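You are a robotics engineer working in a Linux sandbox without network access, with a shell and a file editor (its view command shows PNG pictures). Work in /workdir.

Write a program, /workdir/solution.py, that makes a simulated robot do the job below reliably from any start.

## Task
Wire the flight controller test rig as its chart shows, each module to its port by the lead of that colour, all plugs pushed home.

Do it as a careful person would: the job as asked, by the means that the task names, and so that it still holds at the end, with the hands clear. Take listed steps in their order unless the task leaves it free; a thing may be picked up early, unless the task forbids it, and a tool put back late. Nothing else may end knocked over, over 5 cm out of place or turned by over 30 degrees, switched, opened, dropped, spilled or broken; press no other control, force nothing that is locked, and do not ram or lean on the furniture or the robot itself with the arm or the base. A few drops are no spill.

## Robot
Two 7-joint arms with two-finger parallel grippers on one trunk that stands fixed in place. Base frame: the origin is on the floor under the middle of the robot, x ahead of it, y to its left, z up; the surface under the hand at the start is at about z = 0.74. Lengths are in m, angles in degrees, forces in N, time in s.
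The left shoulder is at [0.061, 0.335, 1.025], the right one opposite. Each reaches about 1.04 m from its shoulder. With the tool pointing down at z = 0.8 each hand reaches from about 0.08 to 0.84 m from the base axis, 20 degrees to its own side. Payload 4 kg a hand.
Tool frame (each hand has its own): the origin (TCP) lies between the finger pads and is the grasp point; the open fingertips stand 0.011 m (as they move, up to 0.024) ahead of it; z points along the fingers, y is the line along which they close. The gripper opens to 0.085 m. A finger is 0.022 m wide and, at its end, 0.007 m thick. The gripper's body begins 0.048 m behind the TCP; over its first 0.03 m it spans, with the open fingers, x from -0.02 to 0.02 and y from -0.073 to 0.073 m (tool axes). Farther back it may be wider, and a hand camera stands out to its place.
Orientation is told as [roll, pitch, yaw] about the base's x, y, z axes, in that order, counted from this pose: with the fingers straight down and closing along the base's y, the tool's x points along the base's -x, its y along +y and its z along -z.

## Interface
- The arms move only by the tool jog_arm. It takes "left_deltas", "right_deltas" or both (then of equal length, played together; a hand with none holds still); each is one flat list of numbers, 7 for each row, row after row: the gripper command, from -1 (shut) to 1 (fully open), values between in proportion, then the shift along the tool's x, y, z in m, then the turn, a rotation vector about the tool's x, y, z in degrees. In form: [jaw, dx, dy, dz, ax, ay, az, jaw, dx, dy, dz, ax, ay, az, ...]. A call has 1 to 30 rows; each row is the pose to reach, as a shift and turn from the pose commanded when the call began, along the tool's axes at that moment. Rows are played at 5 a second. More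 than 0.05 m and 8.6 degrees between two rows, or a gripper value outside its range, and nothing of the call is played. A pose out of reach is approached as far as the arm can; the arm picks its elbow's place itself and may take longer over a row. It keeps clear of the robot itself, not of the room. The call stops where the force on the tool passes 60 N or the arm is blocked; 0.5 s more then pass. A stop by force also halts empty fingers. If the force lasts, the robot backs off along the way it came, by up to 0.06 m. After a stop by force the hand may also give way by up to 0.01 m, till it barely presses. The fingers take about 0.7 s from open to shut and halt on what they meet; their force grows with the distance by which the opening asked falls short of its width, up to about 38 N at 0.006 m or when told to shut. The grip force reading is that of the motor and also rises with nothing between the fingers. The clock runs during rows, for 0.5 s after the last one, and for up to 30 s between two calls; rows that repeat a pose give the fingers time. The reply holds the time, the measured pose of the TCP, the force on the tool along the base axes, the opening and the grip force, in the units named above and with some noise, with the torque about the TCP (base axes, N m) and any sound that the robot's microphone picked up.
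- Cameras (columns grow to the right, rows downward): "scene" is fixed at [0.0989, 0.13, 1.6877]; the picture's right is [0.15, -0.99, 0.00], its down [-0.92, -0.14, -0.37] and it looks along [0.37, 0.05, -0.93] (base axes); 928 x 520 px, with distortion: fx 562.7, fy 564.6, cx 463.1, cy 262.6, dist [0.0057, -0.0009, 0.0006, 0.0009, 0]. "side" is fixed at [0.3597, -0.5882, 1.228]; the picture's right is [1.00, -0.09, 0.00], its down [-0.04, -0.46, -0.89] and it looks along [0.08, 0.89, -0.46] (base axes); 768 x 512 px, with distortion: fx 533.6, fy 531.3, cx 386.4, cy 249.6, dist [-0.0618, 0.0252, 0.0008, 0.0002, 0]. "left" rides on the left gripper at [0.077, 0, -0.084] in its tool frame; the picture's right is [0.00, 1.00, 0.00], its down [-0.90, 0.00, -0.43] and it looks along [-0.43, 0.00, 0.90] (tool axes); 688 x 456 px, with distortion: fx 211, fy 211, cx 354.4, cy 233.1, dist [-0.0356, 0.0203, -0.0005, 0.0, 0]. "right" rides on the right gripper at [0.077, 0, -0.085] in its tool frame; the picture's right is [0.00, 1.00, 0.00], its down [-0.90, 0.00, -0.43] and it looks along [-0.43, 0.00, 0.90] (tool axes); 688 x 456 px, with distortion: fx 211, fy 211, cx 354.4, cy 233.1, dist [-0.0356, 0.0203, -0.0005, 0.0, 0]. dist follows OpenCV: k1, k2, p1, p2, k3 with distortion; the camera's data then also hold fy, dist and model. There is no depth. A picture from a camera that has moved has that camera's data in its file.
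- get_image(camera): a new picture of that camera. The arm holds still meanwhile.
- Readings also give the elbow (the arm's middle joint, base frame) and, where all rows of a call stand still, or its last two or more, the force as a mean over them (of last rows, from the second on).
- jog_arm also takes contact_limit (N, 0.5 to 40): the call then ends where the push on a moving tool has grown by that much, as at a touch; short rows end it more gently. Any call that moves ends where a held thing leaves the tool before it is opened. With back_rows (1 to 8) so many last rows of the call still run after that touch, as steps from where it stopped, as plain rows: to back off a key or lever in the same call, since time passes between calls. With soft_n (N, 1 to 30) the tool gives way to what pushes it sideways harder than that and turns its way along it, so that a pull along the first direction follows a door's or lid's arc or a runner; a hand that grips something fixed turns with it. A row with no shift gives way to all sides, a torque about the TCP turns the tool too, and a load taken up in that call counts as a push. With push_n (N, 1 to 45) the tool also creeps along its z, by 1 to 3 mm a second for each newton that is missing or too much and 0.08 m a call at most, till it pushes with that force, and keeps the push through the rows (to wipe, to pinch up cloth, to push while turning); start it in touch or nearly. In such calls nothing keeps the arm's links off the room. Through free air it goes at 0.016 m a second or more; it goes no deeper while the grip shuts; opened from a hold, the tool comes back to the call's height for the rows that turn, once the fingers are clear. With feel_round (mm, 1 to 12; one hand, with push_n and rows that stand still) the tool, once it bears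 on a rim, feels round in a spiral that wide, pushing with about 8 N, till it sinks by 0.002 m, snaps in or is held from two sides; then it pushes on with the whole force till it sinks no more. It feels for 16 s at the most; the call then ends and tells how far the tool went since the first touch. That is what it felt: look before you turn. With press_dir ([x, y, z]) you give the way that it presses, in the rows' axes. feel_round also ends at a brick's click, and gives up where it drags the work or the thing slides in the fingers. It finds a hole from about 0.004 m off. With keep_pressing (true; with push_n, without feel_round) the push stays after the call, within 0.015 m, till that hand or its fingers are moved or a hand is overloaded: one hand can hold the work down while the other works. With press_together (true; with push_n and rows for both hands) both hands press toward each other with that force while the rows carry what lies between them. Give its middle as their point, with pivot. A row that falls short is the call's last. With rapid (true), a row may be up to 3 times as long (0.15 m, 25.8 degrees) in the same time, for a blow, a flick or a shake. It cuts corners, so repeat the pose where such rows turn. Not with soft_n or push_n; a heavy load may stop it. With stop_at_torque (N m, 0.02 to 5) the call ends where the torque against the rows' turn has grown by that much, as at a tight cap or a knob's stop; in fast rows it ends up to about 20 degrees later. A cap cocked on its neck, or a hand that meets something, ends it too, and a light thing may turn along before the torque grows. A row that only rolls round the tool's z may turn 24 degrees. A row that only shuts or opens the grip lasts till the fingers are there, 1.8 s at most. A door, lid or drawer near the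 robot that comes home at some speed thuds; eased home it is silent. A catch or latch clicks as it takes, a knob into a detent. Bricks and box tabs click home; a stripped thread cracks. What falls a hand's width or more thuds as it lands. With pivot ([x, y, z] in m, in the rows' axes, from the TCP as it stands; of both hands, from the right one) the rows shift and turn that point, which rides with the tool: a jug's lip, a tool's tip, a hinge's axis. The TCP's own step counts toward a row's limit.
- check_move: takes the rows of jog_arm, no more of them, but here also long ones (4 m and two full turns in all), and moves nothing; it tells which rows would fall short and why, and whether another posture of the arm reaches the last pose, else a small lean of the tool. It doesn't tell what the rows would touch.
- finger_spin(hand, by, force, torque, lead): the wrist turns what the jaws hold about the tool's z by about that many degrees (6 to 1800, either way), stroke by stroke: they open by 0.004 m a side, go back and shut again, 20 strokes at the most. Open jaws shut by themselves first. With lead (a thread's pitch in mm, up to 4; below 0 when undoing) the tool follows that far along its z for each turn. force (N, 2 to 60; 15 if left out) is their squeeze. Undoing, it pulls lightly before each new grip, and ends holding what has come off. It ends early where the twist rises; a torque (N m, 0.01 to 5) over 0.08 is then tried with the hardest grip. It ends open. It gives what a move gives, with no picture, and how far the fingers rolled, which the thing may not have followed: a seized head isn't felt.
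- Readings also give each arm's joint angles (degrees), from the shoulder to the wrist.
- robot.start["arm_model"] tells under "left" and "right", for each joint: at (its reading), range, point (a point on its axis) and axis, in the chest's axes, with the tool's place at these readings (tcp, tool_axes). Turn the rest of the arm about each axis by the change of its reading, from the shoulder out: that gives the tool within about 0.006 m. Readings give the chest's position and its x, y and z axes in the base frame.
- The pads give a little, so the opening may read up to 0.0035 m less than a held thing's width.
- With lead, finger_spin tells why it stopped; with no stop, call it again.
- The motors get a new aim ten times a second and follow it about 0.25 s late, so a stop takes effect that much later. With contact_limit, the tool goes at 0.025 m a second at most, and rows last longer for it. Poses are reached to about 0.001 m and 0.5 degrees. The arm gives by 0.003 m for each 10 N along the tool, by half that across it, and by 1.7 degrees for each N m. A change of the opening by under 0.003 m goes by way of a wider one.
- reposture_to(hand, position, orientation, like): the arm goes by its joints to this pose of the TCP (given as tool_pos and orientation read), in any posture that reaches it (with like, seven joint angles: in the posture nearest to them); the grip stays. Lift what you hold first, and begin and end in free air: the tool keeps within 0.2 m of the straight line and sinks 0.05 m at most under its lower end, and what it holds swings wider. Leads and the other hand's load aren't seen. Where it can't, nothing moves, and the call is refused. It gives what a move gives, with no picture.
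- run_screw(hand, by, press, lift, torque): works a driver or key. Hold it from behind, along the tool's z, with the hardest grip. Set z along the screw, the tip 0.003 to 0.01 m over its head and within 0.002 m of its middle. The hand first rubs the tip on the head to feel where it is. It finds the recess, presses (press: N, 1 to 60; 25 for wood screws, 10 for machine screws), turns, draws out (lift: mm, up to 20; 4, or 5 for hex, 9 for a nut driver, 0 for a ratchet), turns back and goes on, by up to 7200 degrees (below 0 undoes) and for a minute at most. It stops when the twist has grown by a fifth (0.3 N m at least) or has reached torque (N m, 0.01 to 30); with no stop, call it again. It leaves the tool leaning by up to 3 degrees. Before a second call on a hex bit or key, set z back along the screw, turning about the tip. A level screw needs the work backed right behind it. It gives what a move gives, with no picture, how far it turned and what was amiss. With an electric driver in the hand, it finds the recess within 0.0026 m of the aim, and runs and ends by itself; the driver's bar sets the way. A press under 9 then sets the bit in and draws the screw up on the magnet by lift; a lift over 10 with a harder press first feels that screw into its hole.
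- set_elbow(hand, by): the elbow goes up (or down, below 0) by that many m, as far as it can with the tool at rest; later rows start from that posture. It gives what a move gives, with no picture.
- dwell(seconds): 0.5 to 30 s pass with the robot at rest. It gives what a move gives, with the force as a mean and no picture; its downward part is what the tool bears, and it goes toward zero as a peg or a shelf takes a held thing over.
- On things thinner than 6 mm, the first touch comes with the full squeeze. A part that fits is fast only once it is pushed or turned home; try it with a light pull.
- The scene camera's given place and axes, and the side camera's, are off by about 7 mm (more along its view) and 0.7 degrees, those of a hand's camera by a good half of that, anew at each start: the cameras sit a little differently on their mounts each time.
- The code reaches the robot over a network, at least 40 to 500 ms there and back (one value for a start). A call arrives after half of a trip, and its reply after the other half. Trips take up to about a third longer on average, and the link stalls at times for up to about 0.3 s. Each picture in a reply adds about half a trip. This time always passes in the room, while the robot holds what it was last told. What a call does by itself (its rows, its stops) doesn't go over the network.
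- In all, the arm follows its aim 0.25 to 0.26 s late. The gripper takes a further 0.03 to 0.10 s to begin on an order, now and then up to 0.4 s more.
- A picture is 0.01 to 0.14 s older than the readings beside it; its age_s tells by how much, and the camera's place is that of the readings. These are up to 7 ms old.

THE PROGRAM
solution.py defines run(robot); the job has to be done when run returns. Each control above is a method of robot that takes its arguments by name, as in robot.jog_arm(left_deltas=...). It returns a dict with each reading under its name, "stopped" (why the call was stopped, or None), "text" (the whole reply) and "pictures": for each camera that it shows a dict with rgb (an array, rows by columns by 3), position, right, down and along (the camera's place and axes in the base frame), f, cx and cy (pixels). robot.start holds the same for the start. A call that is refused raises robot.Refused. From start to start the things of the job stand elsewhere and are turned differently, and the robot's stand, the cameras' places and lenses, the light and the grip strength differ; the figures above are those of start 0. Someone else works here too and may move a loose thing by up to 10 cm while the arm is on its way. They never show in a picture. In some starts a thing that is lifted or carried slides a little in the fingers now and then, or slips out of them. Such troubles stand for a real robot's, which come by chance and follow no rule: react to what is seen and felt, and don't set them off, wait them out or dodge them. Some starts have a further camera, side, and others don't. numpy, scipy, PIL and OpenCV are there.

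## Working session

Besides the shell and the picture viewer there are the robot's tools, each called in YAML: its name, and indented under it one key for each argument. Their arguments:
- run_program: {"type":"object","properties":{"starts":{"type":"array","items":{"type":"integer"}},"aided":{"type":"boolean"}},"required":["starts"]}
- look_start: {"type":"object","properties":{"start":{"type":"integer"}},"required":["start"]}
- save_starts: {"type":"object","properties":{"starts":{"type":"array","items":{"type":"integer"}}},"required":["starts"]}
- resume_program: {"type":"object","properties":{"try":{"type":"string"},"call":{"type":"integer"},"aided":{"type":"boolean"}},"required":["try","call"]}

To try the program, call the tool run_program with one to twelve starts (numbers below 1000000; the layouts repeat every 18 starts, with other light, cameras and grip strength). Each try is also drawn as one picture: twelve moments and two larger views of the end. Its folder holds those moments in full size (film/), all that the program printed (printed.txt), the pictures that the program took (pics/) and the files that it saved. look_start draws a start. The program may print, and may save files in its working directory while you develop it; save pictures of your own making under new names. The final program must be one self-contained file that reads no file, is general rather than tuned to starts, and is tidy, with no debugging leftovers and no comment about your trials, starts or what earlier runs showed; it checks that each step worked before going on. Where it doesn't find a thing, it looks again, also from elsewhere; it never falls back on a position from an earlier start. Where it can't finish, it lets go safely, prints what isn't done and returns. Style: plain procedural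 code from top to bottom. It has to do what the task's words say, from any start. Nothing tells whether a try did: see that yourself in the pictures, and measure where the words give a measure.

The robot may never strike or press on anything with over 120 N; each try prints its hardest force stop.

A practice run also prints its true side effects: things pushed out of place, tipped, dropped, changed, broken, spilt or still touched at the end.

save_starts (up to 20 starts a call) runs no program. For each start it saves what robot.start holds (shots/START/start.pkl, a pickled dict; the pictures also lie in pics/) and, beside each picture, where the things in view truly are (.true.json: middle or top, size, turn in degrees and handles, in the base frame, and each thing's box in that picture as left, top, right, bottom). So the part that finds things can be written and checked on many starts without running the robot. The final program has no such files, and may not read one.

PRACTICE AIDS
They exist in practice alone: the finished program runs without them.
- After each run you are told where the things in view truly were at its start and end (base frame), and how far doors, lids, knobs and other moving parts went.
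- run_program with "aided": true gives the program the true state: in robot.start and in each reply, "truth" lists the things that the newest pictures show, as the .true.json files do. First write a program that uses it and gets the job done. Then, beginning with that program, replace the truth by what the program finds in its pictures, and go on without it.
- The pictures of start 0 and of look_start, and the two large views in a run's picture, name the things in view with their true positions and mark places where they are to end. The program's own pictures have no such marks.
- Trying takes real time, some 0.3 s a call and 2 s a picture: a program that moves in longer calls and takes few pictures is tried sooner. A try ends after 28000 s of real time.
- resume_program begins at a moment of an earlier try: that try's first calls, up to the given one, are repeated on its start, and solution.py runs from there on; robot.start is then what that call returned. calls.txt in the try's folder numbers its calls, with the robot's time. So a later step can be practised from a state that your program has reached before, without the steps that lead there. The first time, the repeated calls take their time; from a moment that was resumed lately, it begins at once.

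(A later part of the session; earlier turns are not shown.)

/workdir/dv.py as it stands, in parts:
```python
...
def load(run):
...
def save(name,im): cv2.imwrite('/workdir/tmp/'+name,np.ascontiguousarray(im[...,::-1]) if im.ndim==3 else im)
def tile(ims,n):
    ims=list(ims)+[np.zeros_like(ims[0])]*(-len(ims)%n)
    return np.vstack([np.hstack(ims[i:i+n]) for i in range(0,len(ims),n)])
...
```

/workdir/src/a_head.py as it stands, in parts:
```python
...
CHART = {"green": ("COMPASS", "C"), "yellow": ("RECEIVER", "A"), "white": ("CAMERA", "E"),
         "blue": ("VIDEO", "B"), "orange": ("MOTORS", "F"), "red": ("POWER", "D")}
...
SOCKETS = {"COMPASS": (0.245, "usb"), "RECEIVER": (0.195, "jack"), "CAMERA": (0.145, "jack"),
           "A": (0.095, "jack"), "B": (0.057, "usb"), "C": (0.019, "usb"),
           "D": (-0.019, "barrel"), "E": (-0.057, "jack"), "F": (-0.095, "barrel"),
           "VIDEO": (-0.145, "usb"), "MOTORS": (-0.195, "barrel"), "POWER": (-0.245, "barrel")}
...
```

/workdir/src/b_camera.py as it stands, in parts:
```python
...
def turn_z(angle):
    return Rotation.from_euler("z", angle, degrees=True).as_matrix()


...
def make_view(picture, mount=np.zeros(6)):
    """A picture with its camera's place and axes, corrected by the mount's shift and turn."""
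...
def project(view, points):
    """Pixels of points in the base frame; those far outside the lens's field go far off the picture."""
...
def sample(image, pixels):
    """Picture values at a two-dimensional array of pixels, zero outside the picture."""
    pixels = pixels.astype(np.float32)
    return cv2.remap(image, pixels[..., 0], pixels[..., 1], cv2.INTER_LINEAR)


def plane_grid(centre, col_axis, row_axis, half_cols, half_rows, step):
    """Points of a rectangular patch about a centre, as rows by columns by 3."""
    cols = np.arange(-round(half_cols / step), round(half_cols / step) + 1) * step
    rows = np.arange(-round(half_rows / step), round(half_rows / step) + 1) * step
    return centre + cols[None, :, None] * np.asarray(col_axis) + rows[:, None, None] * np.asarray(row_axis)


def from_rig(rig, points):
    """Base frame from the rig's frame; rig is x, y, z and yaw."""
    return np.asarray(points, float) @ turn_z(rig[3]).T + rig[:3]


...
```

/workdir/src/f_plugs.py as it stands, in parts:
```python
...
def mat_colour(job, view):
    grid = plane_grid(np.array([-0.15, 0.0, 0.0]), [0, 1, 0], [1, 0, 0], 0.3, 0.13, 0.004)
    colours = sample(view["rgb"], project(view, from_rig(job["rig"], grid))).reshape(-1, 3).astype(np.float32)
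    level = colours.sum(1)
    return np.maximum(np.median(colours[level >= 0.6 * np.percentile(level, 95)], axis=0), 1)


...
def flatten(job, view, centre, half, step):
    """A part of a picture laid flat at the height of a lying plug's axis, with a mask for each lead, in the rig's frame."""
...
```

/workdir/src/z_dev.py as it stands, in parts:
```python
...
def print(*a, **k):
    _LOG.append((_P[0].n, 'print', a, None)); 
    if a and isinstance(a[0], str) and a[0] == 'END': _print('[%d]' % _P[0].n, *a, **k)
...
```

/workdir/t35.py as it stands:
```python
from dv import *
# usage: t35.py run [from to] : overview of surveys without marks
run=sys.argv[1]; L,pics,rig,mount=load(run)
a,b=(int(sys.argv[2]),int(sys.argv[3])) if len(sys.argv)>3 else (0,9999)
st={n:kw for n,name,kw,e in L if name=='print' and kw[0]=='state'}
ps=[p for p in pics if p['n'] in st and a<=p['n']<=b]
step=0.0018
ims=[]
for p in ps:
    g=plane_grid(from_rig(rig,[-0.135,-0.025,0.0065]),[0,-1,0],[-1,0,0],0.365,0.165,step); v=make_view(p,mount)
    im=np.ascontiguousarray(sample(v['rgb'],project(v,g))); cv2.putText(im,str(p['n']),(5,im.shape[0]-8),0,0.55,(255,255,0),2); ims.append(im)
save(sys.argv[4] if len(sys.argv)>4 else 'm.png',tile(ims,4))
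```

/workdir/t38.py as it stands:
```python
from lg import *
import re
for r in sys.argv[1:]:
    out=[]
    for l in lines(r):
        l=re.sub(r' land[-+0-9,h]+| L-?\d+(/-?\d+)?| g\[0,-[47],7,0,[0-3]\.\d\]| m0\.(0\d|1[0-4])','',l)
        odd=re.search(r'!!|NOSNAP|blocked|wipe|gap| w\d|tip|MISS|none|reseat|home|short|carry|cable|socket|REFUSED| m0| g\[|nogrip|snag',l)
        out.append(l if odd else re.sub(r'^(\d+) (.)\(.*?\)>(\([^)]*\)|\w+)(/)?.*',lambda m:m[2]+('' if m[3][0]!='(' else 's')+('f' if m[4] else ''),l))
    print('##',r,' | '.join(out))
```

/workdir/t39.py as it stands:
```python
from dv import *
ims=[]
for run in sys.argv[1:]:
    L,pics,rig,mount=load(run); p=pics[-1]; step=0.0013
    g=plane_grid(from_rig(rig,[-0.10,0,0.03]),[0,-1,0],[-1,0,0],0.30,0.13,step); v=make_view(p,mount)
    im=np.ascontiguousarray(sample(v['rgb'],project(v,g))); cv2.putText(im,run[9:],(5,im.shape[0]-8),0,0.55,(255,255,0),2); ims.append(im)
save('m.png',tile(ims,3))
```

```bash
cd /workdir; R=$(for s in 92 110 94 112 101 79 73 78 84 85 87 95; do echo 022_start$s; done); python3 t38.py $R; python3 t39.py $R; cp tmp/m.png tmp/m_end.png; python3 t35.py 022_start110 0 900 m110.png; python3 t35.py 022_start92 0 900 m92.png
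```

```text
## 022_start92 23 B(53,-189,-5)>(85,-350,-36) c11 g[0,-14,7,0,1.5] | Bs | 62 MISS b1 Y(145,-120,4)>(235,-210,46) g[0,-14,7,0,2.0] | 83 MISS y1,b1 R(87,-74,14)>POWER | 103 MISS y1,b1 R(103,-44,62)>D | 122 MISS y1,b1 O(130,165,4)>F/(115,-260) | 154 MISS b1 O-socket(14,-95,0)>F/(185,-220) !!160:pop | 178 MISS y1,b1 O(183,-227,-114)>MOTORS | 199 MISS y1,b1 W(52,267,9)>(235,140,-80) c13 w14.9 | 218 MISS y1,b1 G(102,55,27)>COMPASS | 237 MISS y1,b1 G(79,34,-57)>C | 258 MISS y1,b1 W(232,138,-69)>E/(95,130) | 284 MISS y1,b1 W(122,122,53)>CAMERA | 305 MISS y1,b1 Y(236,-210,45)>RECEIVER/(95,10) | 334 MISS b0 Y(122,16,-61)>A | 355 MISS b0 B-cable(136,-323,-31)>(125,-280,38) c20 w2.8 | 372 MISS b0 B-cable(155,-302,43)>(115,-300,-28) c21 w2.1 | Bf | B | 449  END 12 19
## 022_start110 Ys | 40 Y(145,-119,-1)>(235,-240,47) REFUSED51 it found no way there; nothing moved REFUSED reposture_to it found no way there; nothing moved | Bs | Bs | 98 MISS y1,b1 R(87,-73,13)>POWER | 118 MISS y1,b1 R(102,-44,63)>D | 137 MISS y1,b1 O(130,166,3)>F/(145,-230) | 167 MISS b1 O-socket(14,-95,0)>F/(125,-230) !!174:pop | 191 MISS y1,b1 O-socket(14,-95,0)>F/(185,-220) !!198:pop | 216 MISS y1,b1 O-socket(14,-95,0)>F/(125,-230) !!223:pop | 239 MISS b1 Y(200,-297,38)>(235,-320,-51) c25 | 259 O-socket(14,-95,0)>F/(115,-230) !!266:pop | 284 O-socket(14,-95,0)>F/(135,-230) !!291:pop | 309 O-socket(14,-95,0)>F/(115,-240) !!316:pop | 333 O-socket(14,-95,0)>F/(115,-240) !!340:pop | 358 O-socket(14,-95,0)>F/(135,-220) !!365:pop | 382 O-socket(14,-95,0)>F/(115,-240) !!389:pop | 406 O-socket(14,-95,0)>F/(115,-240) !!412:pop | 430 O-socket(14,-95,0)>F/(135,-230) !!437:pop | 455 O-socket(14,-95,0)>F/(115,-240) !!462:pop | 477 O-socket(14,-95,0)>F/(115,-240) !!484:pop | 502 O-socket(14,-95,0)>F/(135,-220) !!509:pop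 | 526 O-socket(14,-95,0)>F/(115,-240) !!532:pop | 549 O-socket(14,-95,0)>F/(115,-240) !!556:pop | 574 O(135,-66,139)>MOTORS m0.35 | 582 O(135,-67,141)>MOTORS m0.37 | 590 O-socket(14,-95,0)>MOTORS/(165,10) !!597:pop | Ws | G | G | 678 W(231,138,-69)>E/(205,100) c28 gap-2.1 | 705 W(217,104,115)>CAMERA w12.5 | Yf | Y | Bs | B | B | 840  END 11 37 Not done: the orange lead from MOTORS to port F.
## 022_start94 Ys | Ys | 63 B(41,-243,-10)>(85,-310,-39) c9 g[0,-14,7,0,1.5] wipe2.2 | Bs | Rf | 132 R(158,-178,-98)>POWER w12.8 | Of | O | Ws | Ws | G | G | W | W | 319 B(100,-310,-33)>VIDEO/(195,40) c13 w12.8 nose 0.014 [-0.2, 1.2, 1.9] rolled 90 0.0141 [0.5, -0.7, 0.2] | B | 398 Y(236,-305,-48)>A/(145,230) gap4.2 NOSNAP | 432 Y(187,190,118)>RECEIVER w12.8 | 463  END 12 18
## 022_start112 Ys | Ys | Bs | Bs | Rf | 130 R(157,-70,102)>D w12.9 | Of | O | Ws | 224 W(68,240,-16)>(195,240,8) w14.8 | Gf | G | W | W | Yf | Y | B | B | 436  END 12 18
## 022_start101 Bs | Bs | 58 Y(100,-153,11)>(235,-300,-64) g[0,-14,7,0,1.5] | Ys | R | R | Of | O | G | G | W | W | Y | Y | Bs | B | B | 360  END 12 17
## 022_start79 22 Y(151,-163,-15)>(145,-320,-27) w13.6 | Ys | Bs | Bs | R | R | Of | O | Ws | G | G | 249 W(233,138,-70)>E/(95,130) w13.6 gap8.7 NOSNAP NOSNAP | W | 307 W-socket(14,145,0)>CAMERA/(115,-30) !!313:pop | 329 W(144,3,-119)>E gap10.5 NOSNAP gap-2.8 | Yf | 384 Y(187,181,112)>RECEIVER w12.7 | Bs | B | B | 474  END 12 20
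## 022_start73 Bs | 44 B(66,-190,-8)>(165,-260,47) g[0,-14,7,0,1.5] | Ys | 82 Y(96,-110,-4)>(235,-230,6) g[0,-14,7,0,1.5] | 100 R(42,-65,4)>POWER gap2.3 | R | Of | O | G | 210 MISS w0 W-cable(227,114,21)>(215,210,43) c22 w2.6 | 224 W(178,253,42)>(215,220,42) w14.9 | Ws | Ws | 276 W(167,161,-19)>(195,0,-25) !!285:5 (left hand): the held thing left the tool; the comman | 295 G(290,55,-107)>C g[180,-4,7,8,1.3] !!300:REACH[-13.4, 17.9, -23.1, 145.0, 175.0, -19.2, 66.2] blocked [0.0033 0.0032 0.0559] | 304 G(290,55,-108)>C g[180,-4,7,8,1.2] !!309:REACH[-12.9, 17.8, -23.0, 145.1, 175.8, -19.2, 65.6] blocked [0.0022 0.0027 0.0557] | 313 G-socket(14,245,0)>COMPASS/(85,0) !!319:pop | G | W | W | Y | Y | Bs | B | B | 512  END 12 25
## 022_start78 22 Y(111,-181,-7)>(195,-340,-52) g[0,-14,7,0,1.5] | Ys | R | R | Of | 129 O(186,-2,93)>F m0.27 wipe2.0 w18.7 nose 0.0145 [1.5, -0.1, 1.8] rolled 90 0.0136 [0.7, 2.4, 1.3] NOSNAP NOSNAP | 189 O(114,-45,-3)>F w12.8 | G | G | 250 W(168,228,-30)>E w15.1 | W | Yf | Y | 339 B(146,-226,-10)>(85,10,29) c9 g[0,-14,7,0,2.8] | B | B | 401  END 12 16
## 022_start84 23 MISS y0 B(48,-231,5)>(115,-350,-42) wipe2.0 | 42 MISS y0 B(55,-191,9)>(135,-300,29) | 62 MISS y0 Y-cable(195,-167,25)>(195,-280,-38) c19 w2.7 | Ys | Rf | R | 142 O(79,149,3)>F/(75,-300) wipe2.8 | 172 O(74,-308,-56)>MOTORS wipe3.0 | G | 210 G(45,41,-46)>C wipe2.0 gap2.8 NOSNAP | W | W | Yf | Y | 325 B(136,-296,23)>(125,-40,45) c12 wipe2.4 | 344 B(117,-339,-61)>VIDEO wipe2.2 carry None [55.7, 52.9, 60.5, 84.8, 131.6, -63.9, 11.5] | B | B | 419  END 12 18
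## 022_start85 Bs | Bs | Ys | Ys | R | R | Of | O | Ws | Ws | G | G | W | W | Yf | Y | Bs | B | B | 440  END 12 19
## 022_start87 Bs | Bs | Ys | Ys | Rf | R | Of | O | 195 G(56,54,15)>COMPASS c11 wipe2.2 gap2.3 | 214 G(43,35,-49)>C w14.9 | W | W | Yf | Y | B | 340 B(166,-173,-73)>VIDEO home:COMPASS=0.03 home:C=0.0314 reseat C !!374:pop | 394  END 12 16
## 022_start95 Ys | 41 Y(46,-144,4)>(155,-300,-15) wipe2.3 | Rf | 88 R(96,-162,-7)>POWER m0.18 g[180,-4,7,0,3.0] w0.2 | 107 R(58,-176,-40)>POWER gap6.2 NOSNAP gap-2.3 | 134 snag:y1 O(133,49,-8)>MOTORS/(125,-10) c11 wipe2.0 | 163 snag:y1 O(142,7,81)>F | 184 snag:y1 W(75,264,25)>(225,-40,-66) wipe2.6 | 204 snag:y1 G(51,60,-12)>COMPASS gap2.9 | 224 snag:y1 G(59,33,-53)>C | 245 snag:y1 W(131,248,46)>CAMERA | 265 snag:y1 W(215,-37,-96)>E gap13.4 NOSNAP | 289 snag:y1 Y(167,-300,-122)>A/(145,230) gap11.8 NOSNAP gap4.5 NOSNAP | 333 Y(90,185,37)>A c10 w12.7 | 351 Y(191,199,99)>RECEIVER w12.7 | 372 B(150,-213,-4)>(85,10,26) c9 g[0,-14,7,0,1.7] !!381:5 (left hand): the held thing left the tool; the comman | B | B | 441  END 12 18
```

View /workdir/tmp/m_end.png

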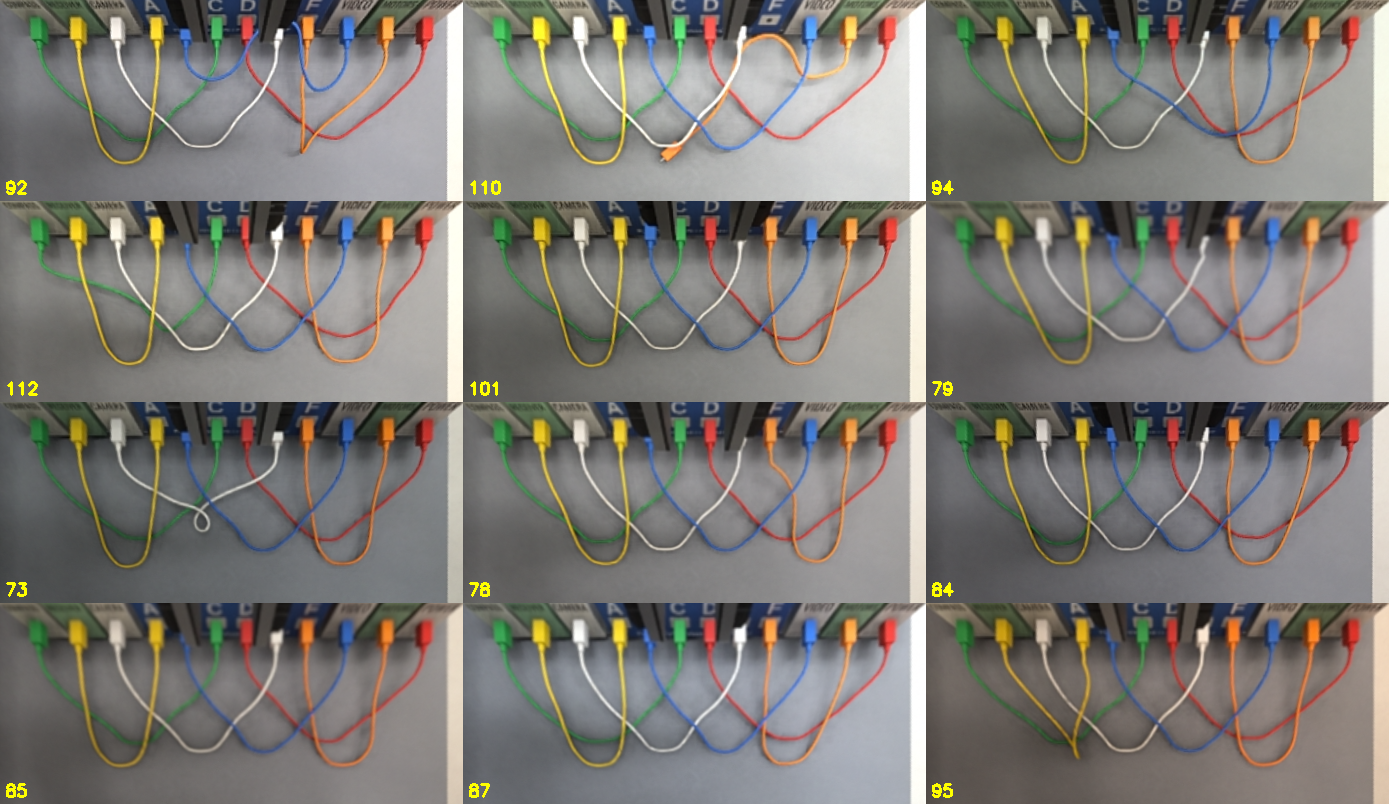

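View /workdir/tmp/m110.png

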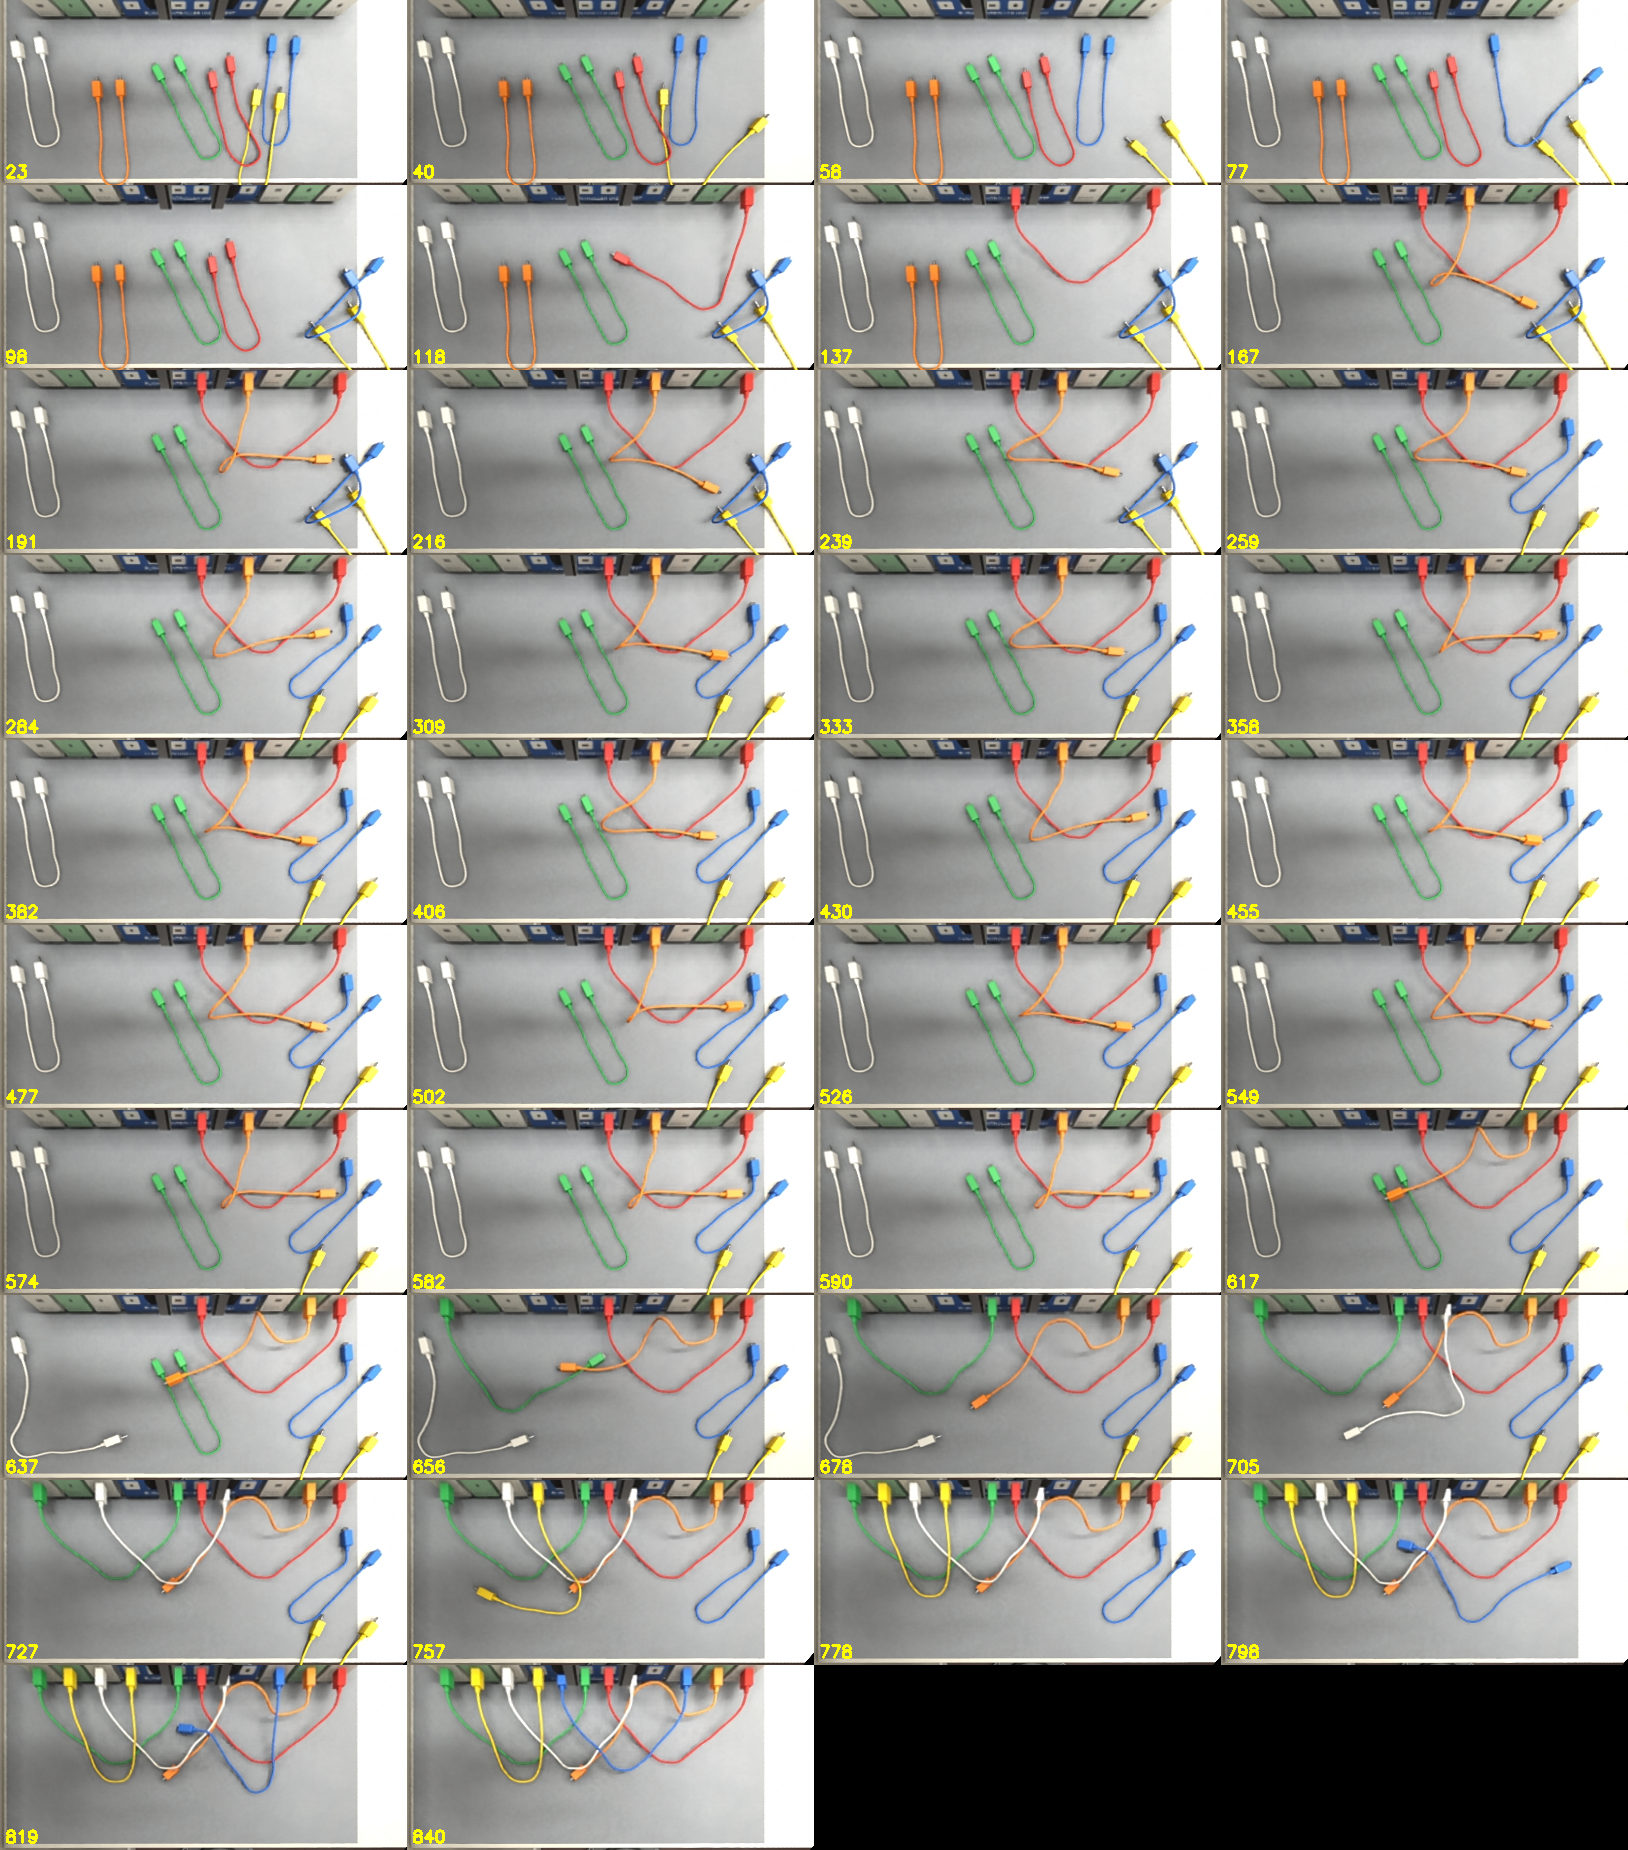

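```bash
cd /workdir; cat > t51.py <<'EOF'
from dv import *
run=sys.argv[1]; L,pics,rig,mount=load(run); col=sys.argv[2]
st={n:kw for n,name,kw,e in L if name=='print' and isinstance(kw[0],str) and kw[0]=='state'}
ims=[]
for n in map(int,sys.argv[3:]):
    p=[p for p in pics if p['n']==n][0]; job={'rig':rig,'mount':mount,'wired':set(st[n][1])}
    v=make_view(p,mount); sheet=flatten(job,v,(-0.16,-0.03),(0.16,0.38),0.001)
    print(n,'mat',mat_colour(job,v),{c:[q.round(3) for q in st[n][3][c]] for c in col.split(',')})
    g=np.dstack([sheet['xy'],np.full(sheet['known'].shape,0.0065)]); rgb=sample(v['rgb'],project(v,from_rig(rig,g)))
    m=np.zeros(rgb.shape,np.float32)
    for c,k in dict(red=(255,0,0),orange=(255,128,0),yellow=(255,255,0),green=(0,200,0),blue=(40,80,255),white=(255,255,255)).items(): m+=sheet['masks'][c][...,None]*k
    both=np.hstack([rgb[::-1,::-1][:,380:],m.clip(0,255).astype(np.uint8)[::-1,::-1][:,380:]])
    ims.append(np.ascontiguousarray(both))
save('m.png',tile(ims,2))
EOF
python3 t51.py 022_start110 orange,yellow,blue 167 216 284 333 358 455
```

```text
167 mat [170. 170. 167.] {'orange': [array([  -0.18 ,   -0.199, -123.366,    0.243])], 'yellow': [array([  -0.181,   -0.208, -112.541,    0.094]), array([-0.201, -0.298, 37.457,  0.168])], 'blue': [array([ -0.115,  -0.331, -38.93 ,   0.065]), array([  -0.147,   -0.289, -146.752,    0.406])]}
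216 mat [164. 164. 161.] {'orange': [array([  -0.177,   -0.194, -117.65 ,    0.232])], 'yellow': [array([  -0.18 ,   -0.201, -115.649,    0.119]), array([ -0.193,  -0.291, 125.41 ,   0.326])], 'blue': [array([ -0.114,  -0.331, -38.804,   0.063]), array([  -0.145,   -0.29 , -144.532,    0.415])]}
284 mat [178. 178. 176.] {'orange': [array([ -0.113,  -0.226, -84.506,   0.153])], 'yellow': [array([ -0.235,  -0.228, -24.99 ,   0.025]), array([ -0.237,  -0.32 , -36.774,   0.032])], 'blue': [array([-0.075, -0.281,  6.079,  0.041]), array([ -0.11 ,  -0.326, -40.295,   0.058])]}
333 mat [164. 165. 162.] {'orange': [array([ -0.143,  -0.191, -96.57 ,   0.17 ])], 'yellow': [array([ -0.235,  -0.228, -25.116,   0.027]), array([ -0.237,  -0.32 , -36.575,   0.031])], 'blue': [array([-0.075, -0.281,  5.977,  0.04 ]), array([ -0.11 ,  -0.326, -40.479,   0.051])]}
358 mat [166. 167. 164.] {'orange': [array([ -0.113,  -0.237, -85.519,   0.169])], 'yellow': [array([ -0.236,  -0.228, -25.429,   0.03 ]), array([ -0.237,  -0.32 , -36.636,   0.032])], 'blue': [array([-0.075, -0.281,  5.439,  0.039]), array([ -0.11 ,  -0.326, -40.641,   0.053])]}
455 mat [182. 182. 180.] {'orange': [array([  -0.151,   -0.215, -100.056,    0.121])], 'yellow': [array([ -0.235,  -0.228, -25.344,   0.031]), array([ -0.237,  -0.319, -36.589,   0.033])], 'blue': [array([-0.076, -0.281,  7.03 ,  0.041]), array([ -0.11 ,  -0.326, -40.556,   0.057])]}
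```

View /workdir/tmp/m.png

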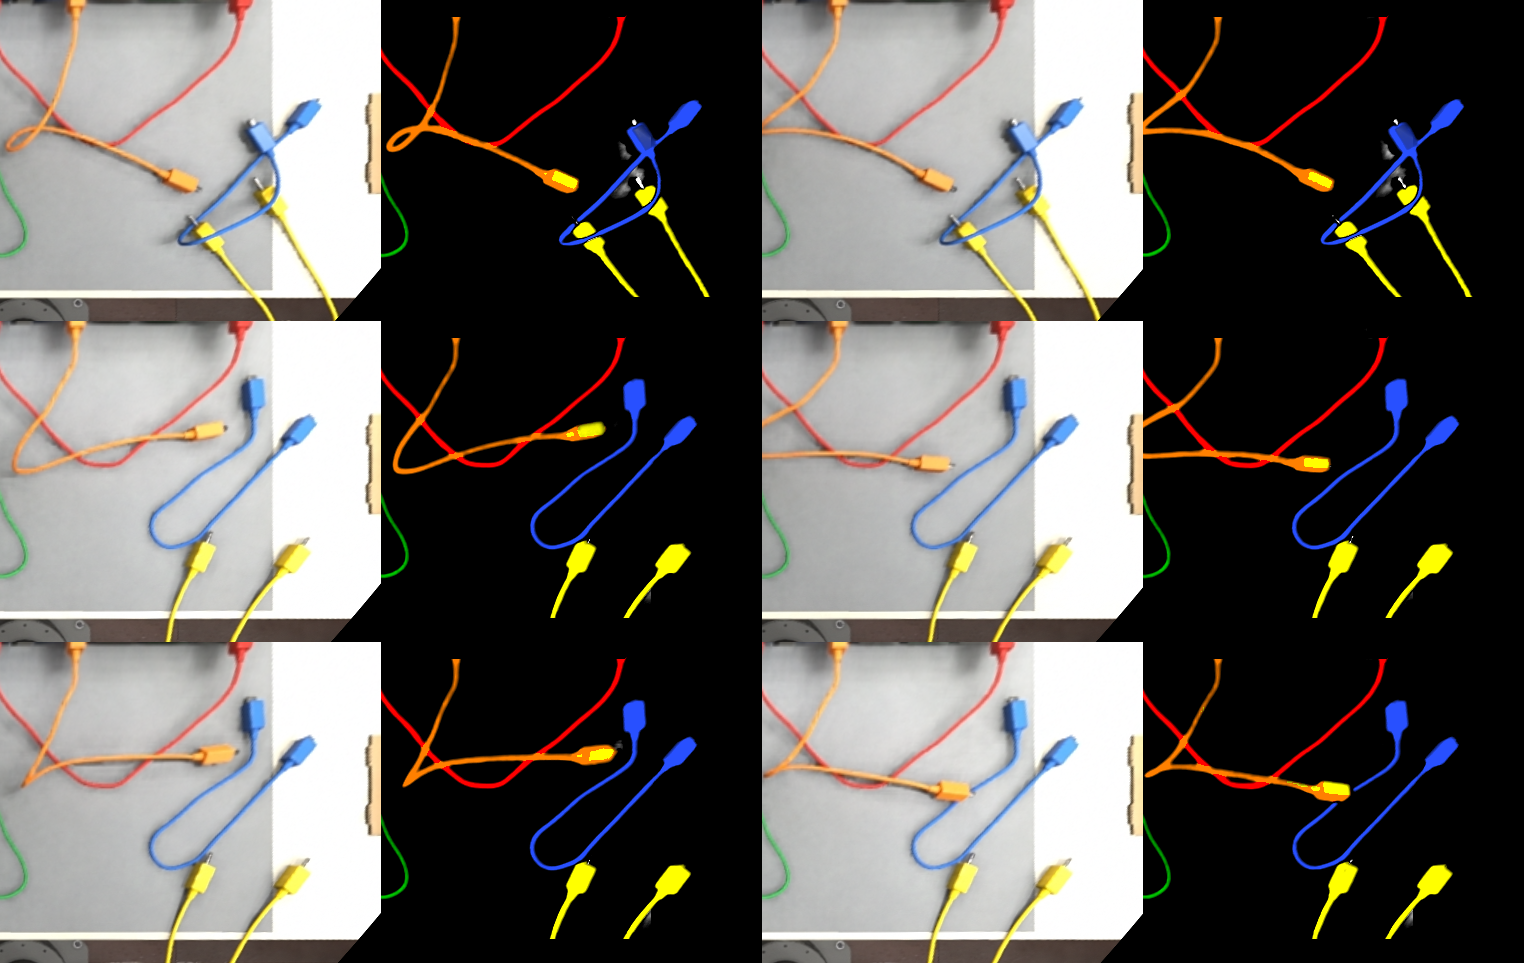

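```bash
cd /workdir; cat > t52.py <<'EOF'
from dv import *
from multiprocessing import Pool
def one(d):
    run=d[5:]
    try: L,pics,rig,mount=load(run)
    except Exception: return []
    out=[]; byn={p['n']:p for p in pics}; col=None
    for n,name,kw,e in L:
        if name!='print' or not isinstance(kw[0],str): continue
        todo=[]
        if kw[0]=='move' and kw[1]: col=kw[1]['colour']
        if kw[0]=='state':
            todo=[(c,q,0.013,'s') for c in CHART for q in kw[3][c] if q[3]<(0.26 if c=='orange' else 0.07)]
            todo+=[(c,np.array([-0.014,SOCKETS[s][0],0,0]),0.0425,'w') for c in CHART for s in CHART[c] if s in kw[1] and s not in 'BCDE']
        if kw[0]=='hover' and kw[1][3]<0.15: todo=[(col,kw[1],0.013,'h')]
        if not todo or n not in byn: continue
        job={'rig':rig}; v=make_view(byn[n],mount); grey=mat_colour(job,v)
        for c,q,z,kind in todo:
            a=turn_z(q[2]); g=plane_grid(np.array([q[0],q[1],z]),a[:,0],a[:,1],0.009,0.003,0.0015)
            px=sample(v['rgb'],project(v,from_rig(rig,g))).reshape(-1,3).astype(float)
            out.append((run,n,c,kind,np.median(px,0),grey))
    return out
if __name__=='__main__':
    with Pool(4) as P: R=sum(P.map(one,sorted(glob.glob('runs/01[4-9]_*')+glob.glob('runs/02[1-9]_*'))),[])
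    pickle.dump(R,open('tmp/cols.pkl','wb')); print(len(R))
EOF
nproc; time python3 t52.py; cat > t53.py <<'EOF'
from dv import *
R=pickle.load(open('tmp/cols.pkl','rb'))
K=dict(red=(255,0,0),orange=(255,128,0),yellow=(200,200,0),green=(0,160,0),blue=(40,80,255),white=(120,120,120))
im=np.full((560,1500,3),255,np.uint8)
for run,n,c,kind,px,grey in R:
    r,g,b=px/grey; warm,leafy,total=r-(g+b)/2,0.866*(g-b),r+g+b
    hue=(np.degrees(np.arctan2(leafy,warm))+60)%360-60; s=np.hypot(warm,leafy)/(total+0.15)
    if -25<hue<75 and c!='white': 
        cv2.circle(im,(int((hue+25)*7),int(540-px.max()*2)),1,K[c],-1)
    cv2.circle(im,(int(750+min(s,0.9)*800),int(540-px.max()*2)),1,K[c],-1)
for h in range(-20,80,10): cv2.putText(im,str(h),((h+25)*7-8,555),0,0.4,(0,0,0),1); cv2.line(im,((h+25)*7,540),((h+25)*7,545),(0,0,0))
for h in (13,37): cv2.line(im,((h+25)*7,0),((h+25)*7,540),(0,0,0))
for s in (0.07,0.2): cv2.line(im,(int(750+s*800),0),(int(750+s*800),540),(0,0,0))
for v in range(50,260,50): cv2.putText(im,str(v),(0,540-2*v),0,0.4,(0,0,0),1)
save('m.png',im)
EOF
python3 t53.py
```

```text
2
14082
real	0m21.467s
user	0m37.838s
sys	0m3.255s
Traceback (most recent call last):
  File "/workdir/t53.py", line 10, in <module>
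    cv2.circle(im,(int(750+min(s,0.9)*800),int(540-px.max()*2)),1,K[c],-1)
                                                                  ~^^^
KeyError: None
```

View /workdir/tmp/m.png

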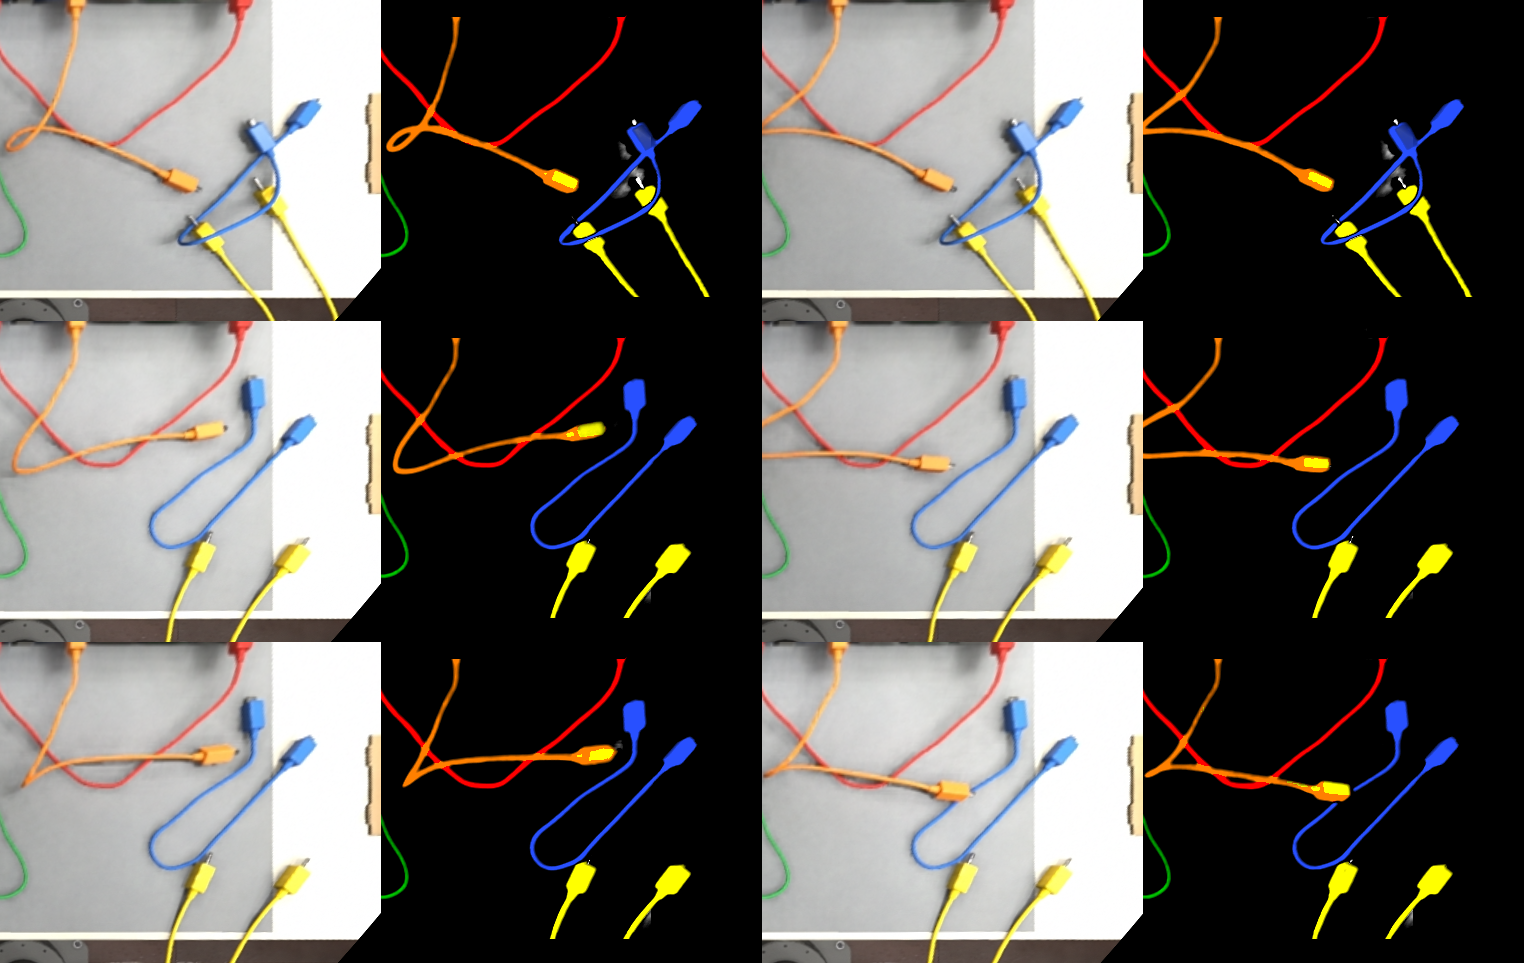

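```bash
cd /workdir; sed -i "s/^R=pickle.load(open('tmp\/cols.pkl','rb'))/R=[r for r in pickle.load(open('tmp\/cols.pkl','rb')) if r[2]]/" t53.py; python3 t53.py
```

```text
(no output)
```

View /workdir/tmp/m.png

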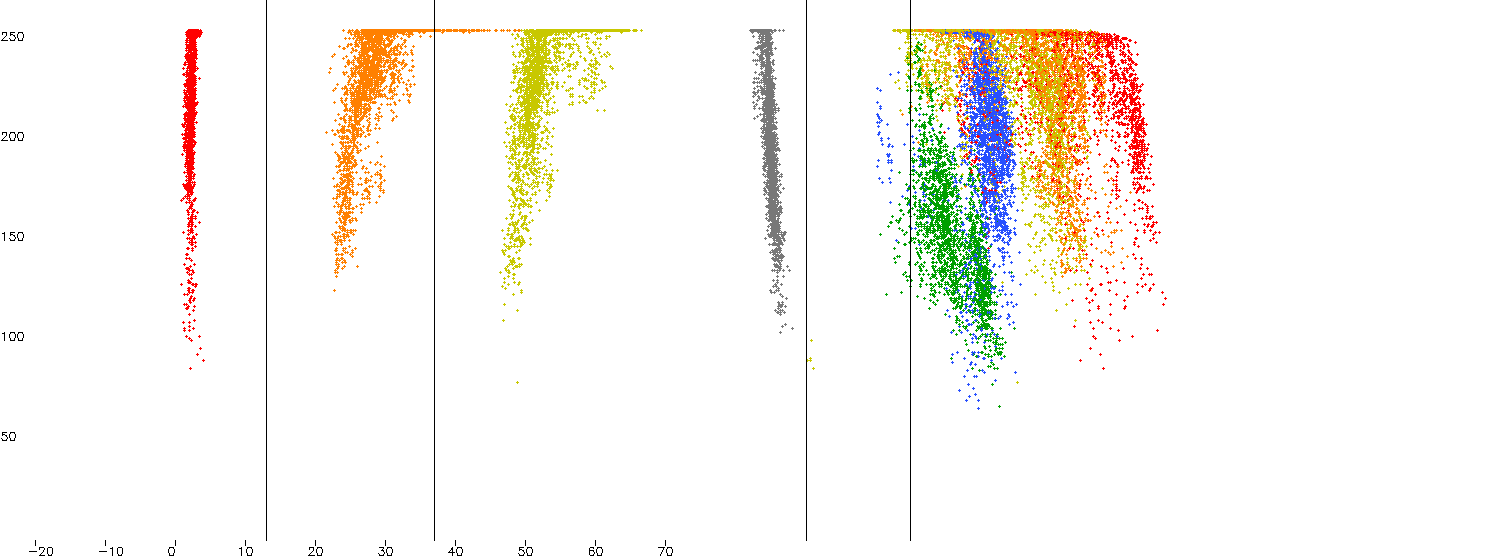

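```bash
cd /workdir; cat > t54.py <<'EOF'
from dv import *
R=[r for r in pickle.load(open('tmp/cols.pkl','rb')) if r[2] in('orange','yellow') and r[4][0]>245]
K=dict(orange=(255,100,0),yellow=(150,170,0))
im=np.full((560,1500,3),255,np.uint8)
bad={}
for run,n,c,kind,px,grey in R:
    r,g,b=px/grey; warm,leafy,total=r-(g+b)/2,0.866*(g-b),r+g+b
    hue=(np.degrees(np.arctan2(leafy,warm))+60)%360-60
    cv2.circle(im,(int(px[2]*3),int(540-(px[1]-100)*3.3)),1,K[c],-1)
    cv2.circle(im,(int(750+(hue-15)*13),int(540-(px[1]-100)*3.3)),1,K[c],-1)
    if c=='orange' and hue>37: bad.setdefault(run,[]).append((kind,round(hue),px.astype(int).tolist()))
for v in range(100,260,25): cv2.putText(im,str(v),(0,int(540-(v-100)*3.3)),0,0.4,(0,0,0),1)
for v in range(0,250,25): cv2.putText(im,str(v),(v*3,555),0,0.4,(0,0,0),1)
for v in range(20,70,5): cv2.putText(im,str(v),(750+(v-15)*13-8,555),0,0.4,(0,0,0),1)
save('m.png',im)
for k,v in bad.items(): print(k,len(v),{kind:sum(x[0]==kind for x in v) for kind in 'shw'},max(v,key=lambda x:x[1]))
EOF
python3 t54.py
```

```text
014_start22 7 {'s': 1, 'h': 0, 'w': 6} ('w', 41, [255, 185, 79])
014_start24 43 {'s': 0, 'h': 0, 'w': 43} ('w', 47, [255, 220, 109])
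014_start29 1 {'s': 0, 'h': 0, 'w': 1} ('w', 38, [255, 181, 67])
018_start56 8 {'s': 0, 'h': 0, 'w': 8} ('w', 41, [255, 201, 104])
018_start65 1 {'s': 0, 'h': 0, 'w': 1} ('w', 38, [255, 183, 82])
018_start70 20 {'s': 1, 'h': 0, 'w': 19} ('w', 49, [255, 216, 95])
021_start75 6 {'s': 0, 'h': 0, 'w': 6} ('w', 42, [255, 195, 81])
021_start76 5 {'s': 0, 'h': 0, 'w': 5} ('w', 42, [255, 197, 94])
021_start77 3 {'s': 0, 'h': 0, 'w': 3} ('w', 39, [255, 174, 54])
022_start101 2 {'s': 0, 'h': 0, 'w': 2} ('w', 38, [255, 192, 92])
022_start110 42 {'s': 14, 'h': 0, 'w': 28} ('w', 49, [255, 222, 102])
022_start79 1 {'s': 0, 'h': 0, 'w': 1} ('w', 38, [255, 195, 109])
022_start92 1 {'s': 1, 'h': 0, 'w': 0} ('s', 39, [255, 197, 99])
```

View /workdir/tmp/m.png

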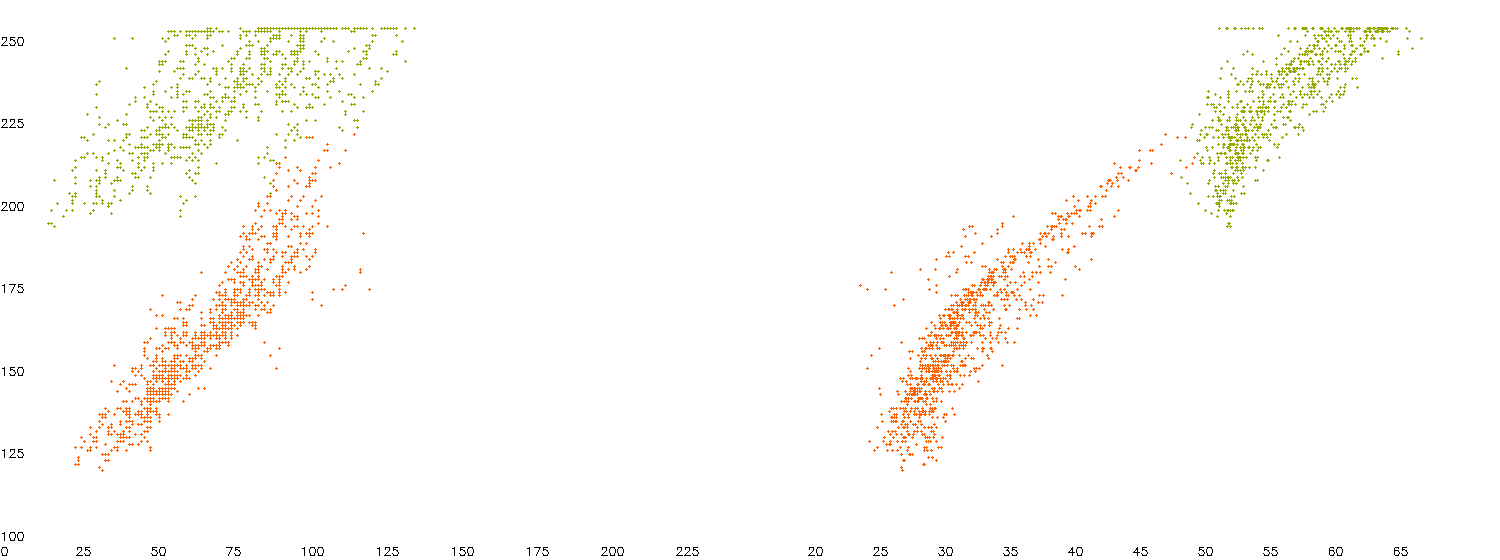

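```bash
cd /workdir; cat > t55.py <<'EOF'
from dv import *
R=[r for r in pickle.load(open('tmp/cols.pkl','rb')) if r[2] in('orange','yellow')]
K={('orange',0):(255,60,0),('orange',1):(255,190,140),('yellow',0):(90,130,0),('yellow',1):(200,220,120)}
im=np.full((600,1500,3),255,np.uint8)
for run,n,c,kind,px,grey in sorted(R,key=lambda r:r[3]!='w'):
    r,g,b=px/grey; warm,leafy,total=r-(g+b)/2,0.866*(g-b),r+g+b
    hue=(np.degrees(np.arctan2(leafy,warm))+60)%360-60
    cv2.circle(im,(int((hue-15)*13),int(580-(grey[0]-40)*3.3)),1,K[c,int(kind=='w')],-1)
    if px[0]>250: cv2.circle(im,(int(750+(hue-15)*13),int(580-(g-0.5)*300)),1,K[c,int(kind=='w')],-1)
for v in range(50,220,25): cv2.putText(im,str(v),(0,int(580-(v-40)*3.3)),0,0.4,(0,0,0),1)
for v in np.arange(0.6,2.4,0.2): cv2.putText(im,'%.1f'%v,(750,int(580-(v-0.5)*300)),0,0.4,(0,0,0),1)
for v in range(20,70,5):
    for o in (0,750): cv2.putText(im,str(v),(o+(v-15)*13-8,595),0,0.4,(0,0,0),1)
save('m.png',im)
EOF
python3 t55.py
```

```text
(no output)
```

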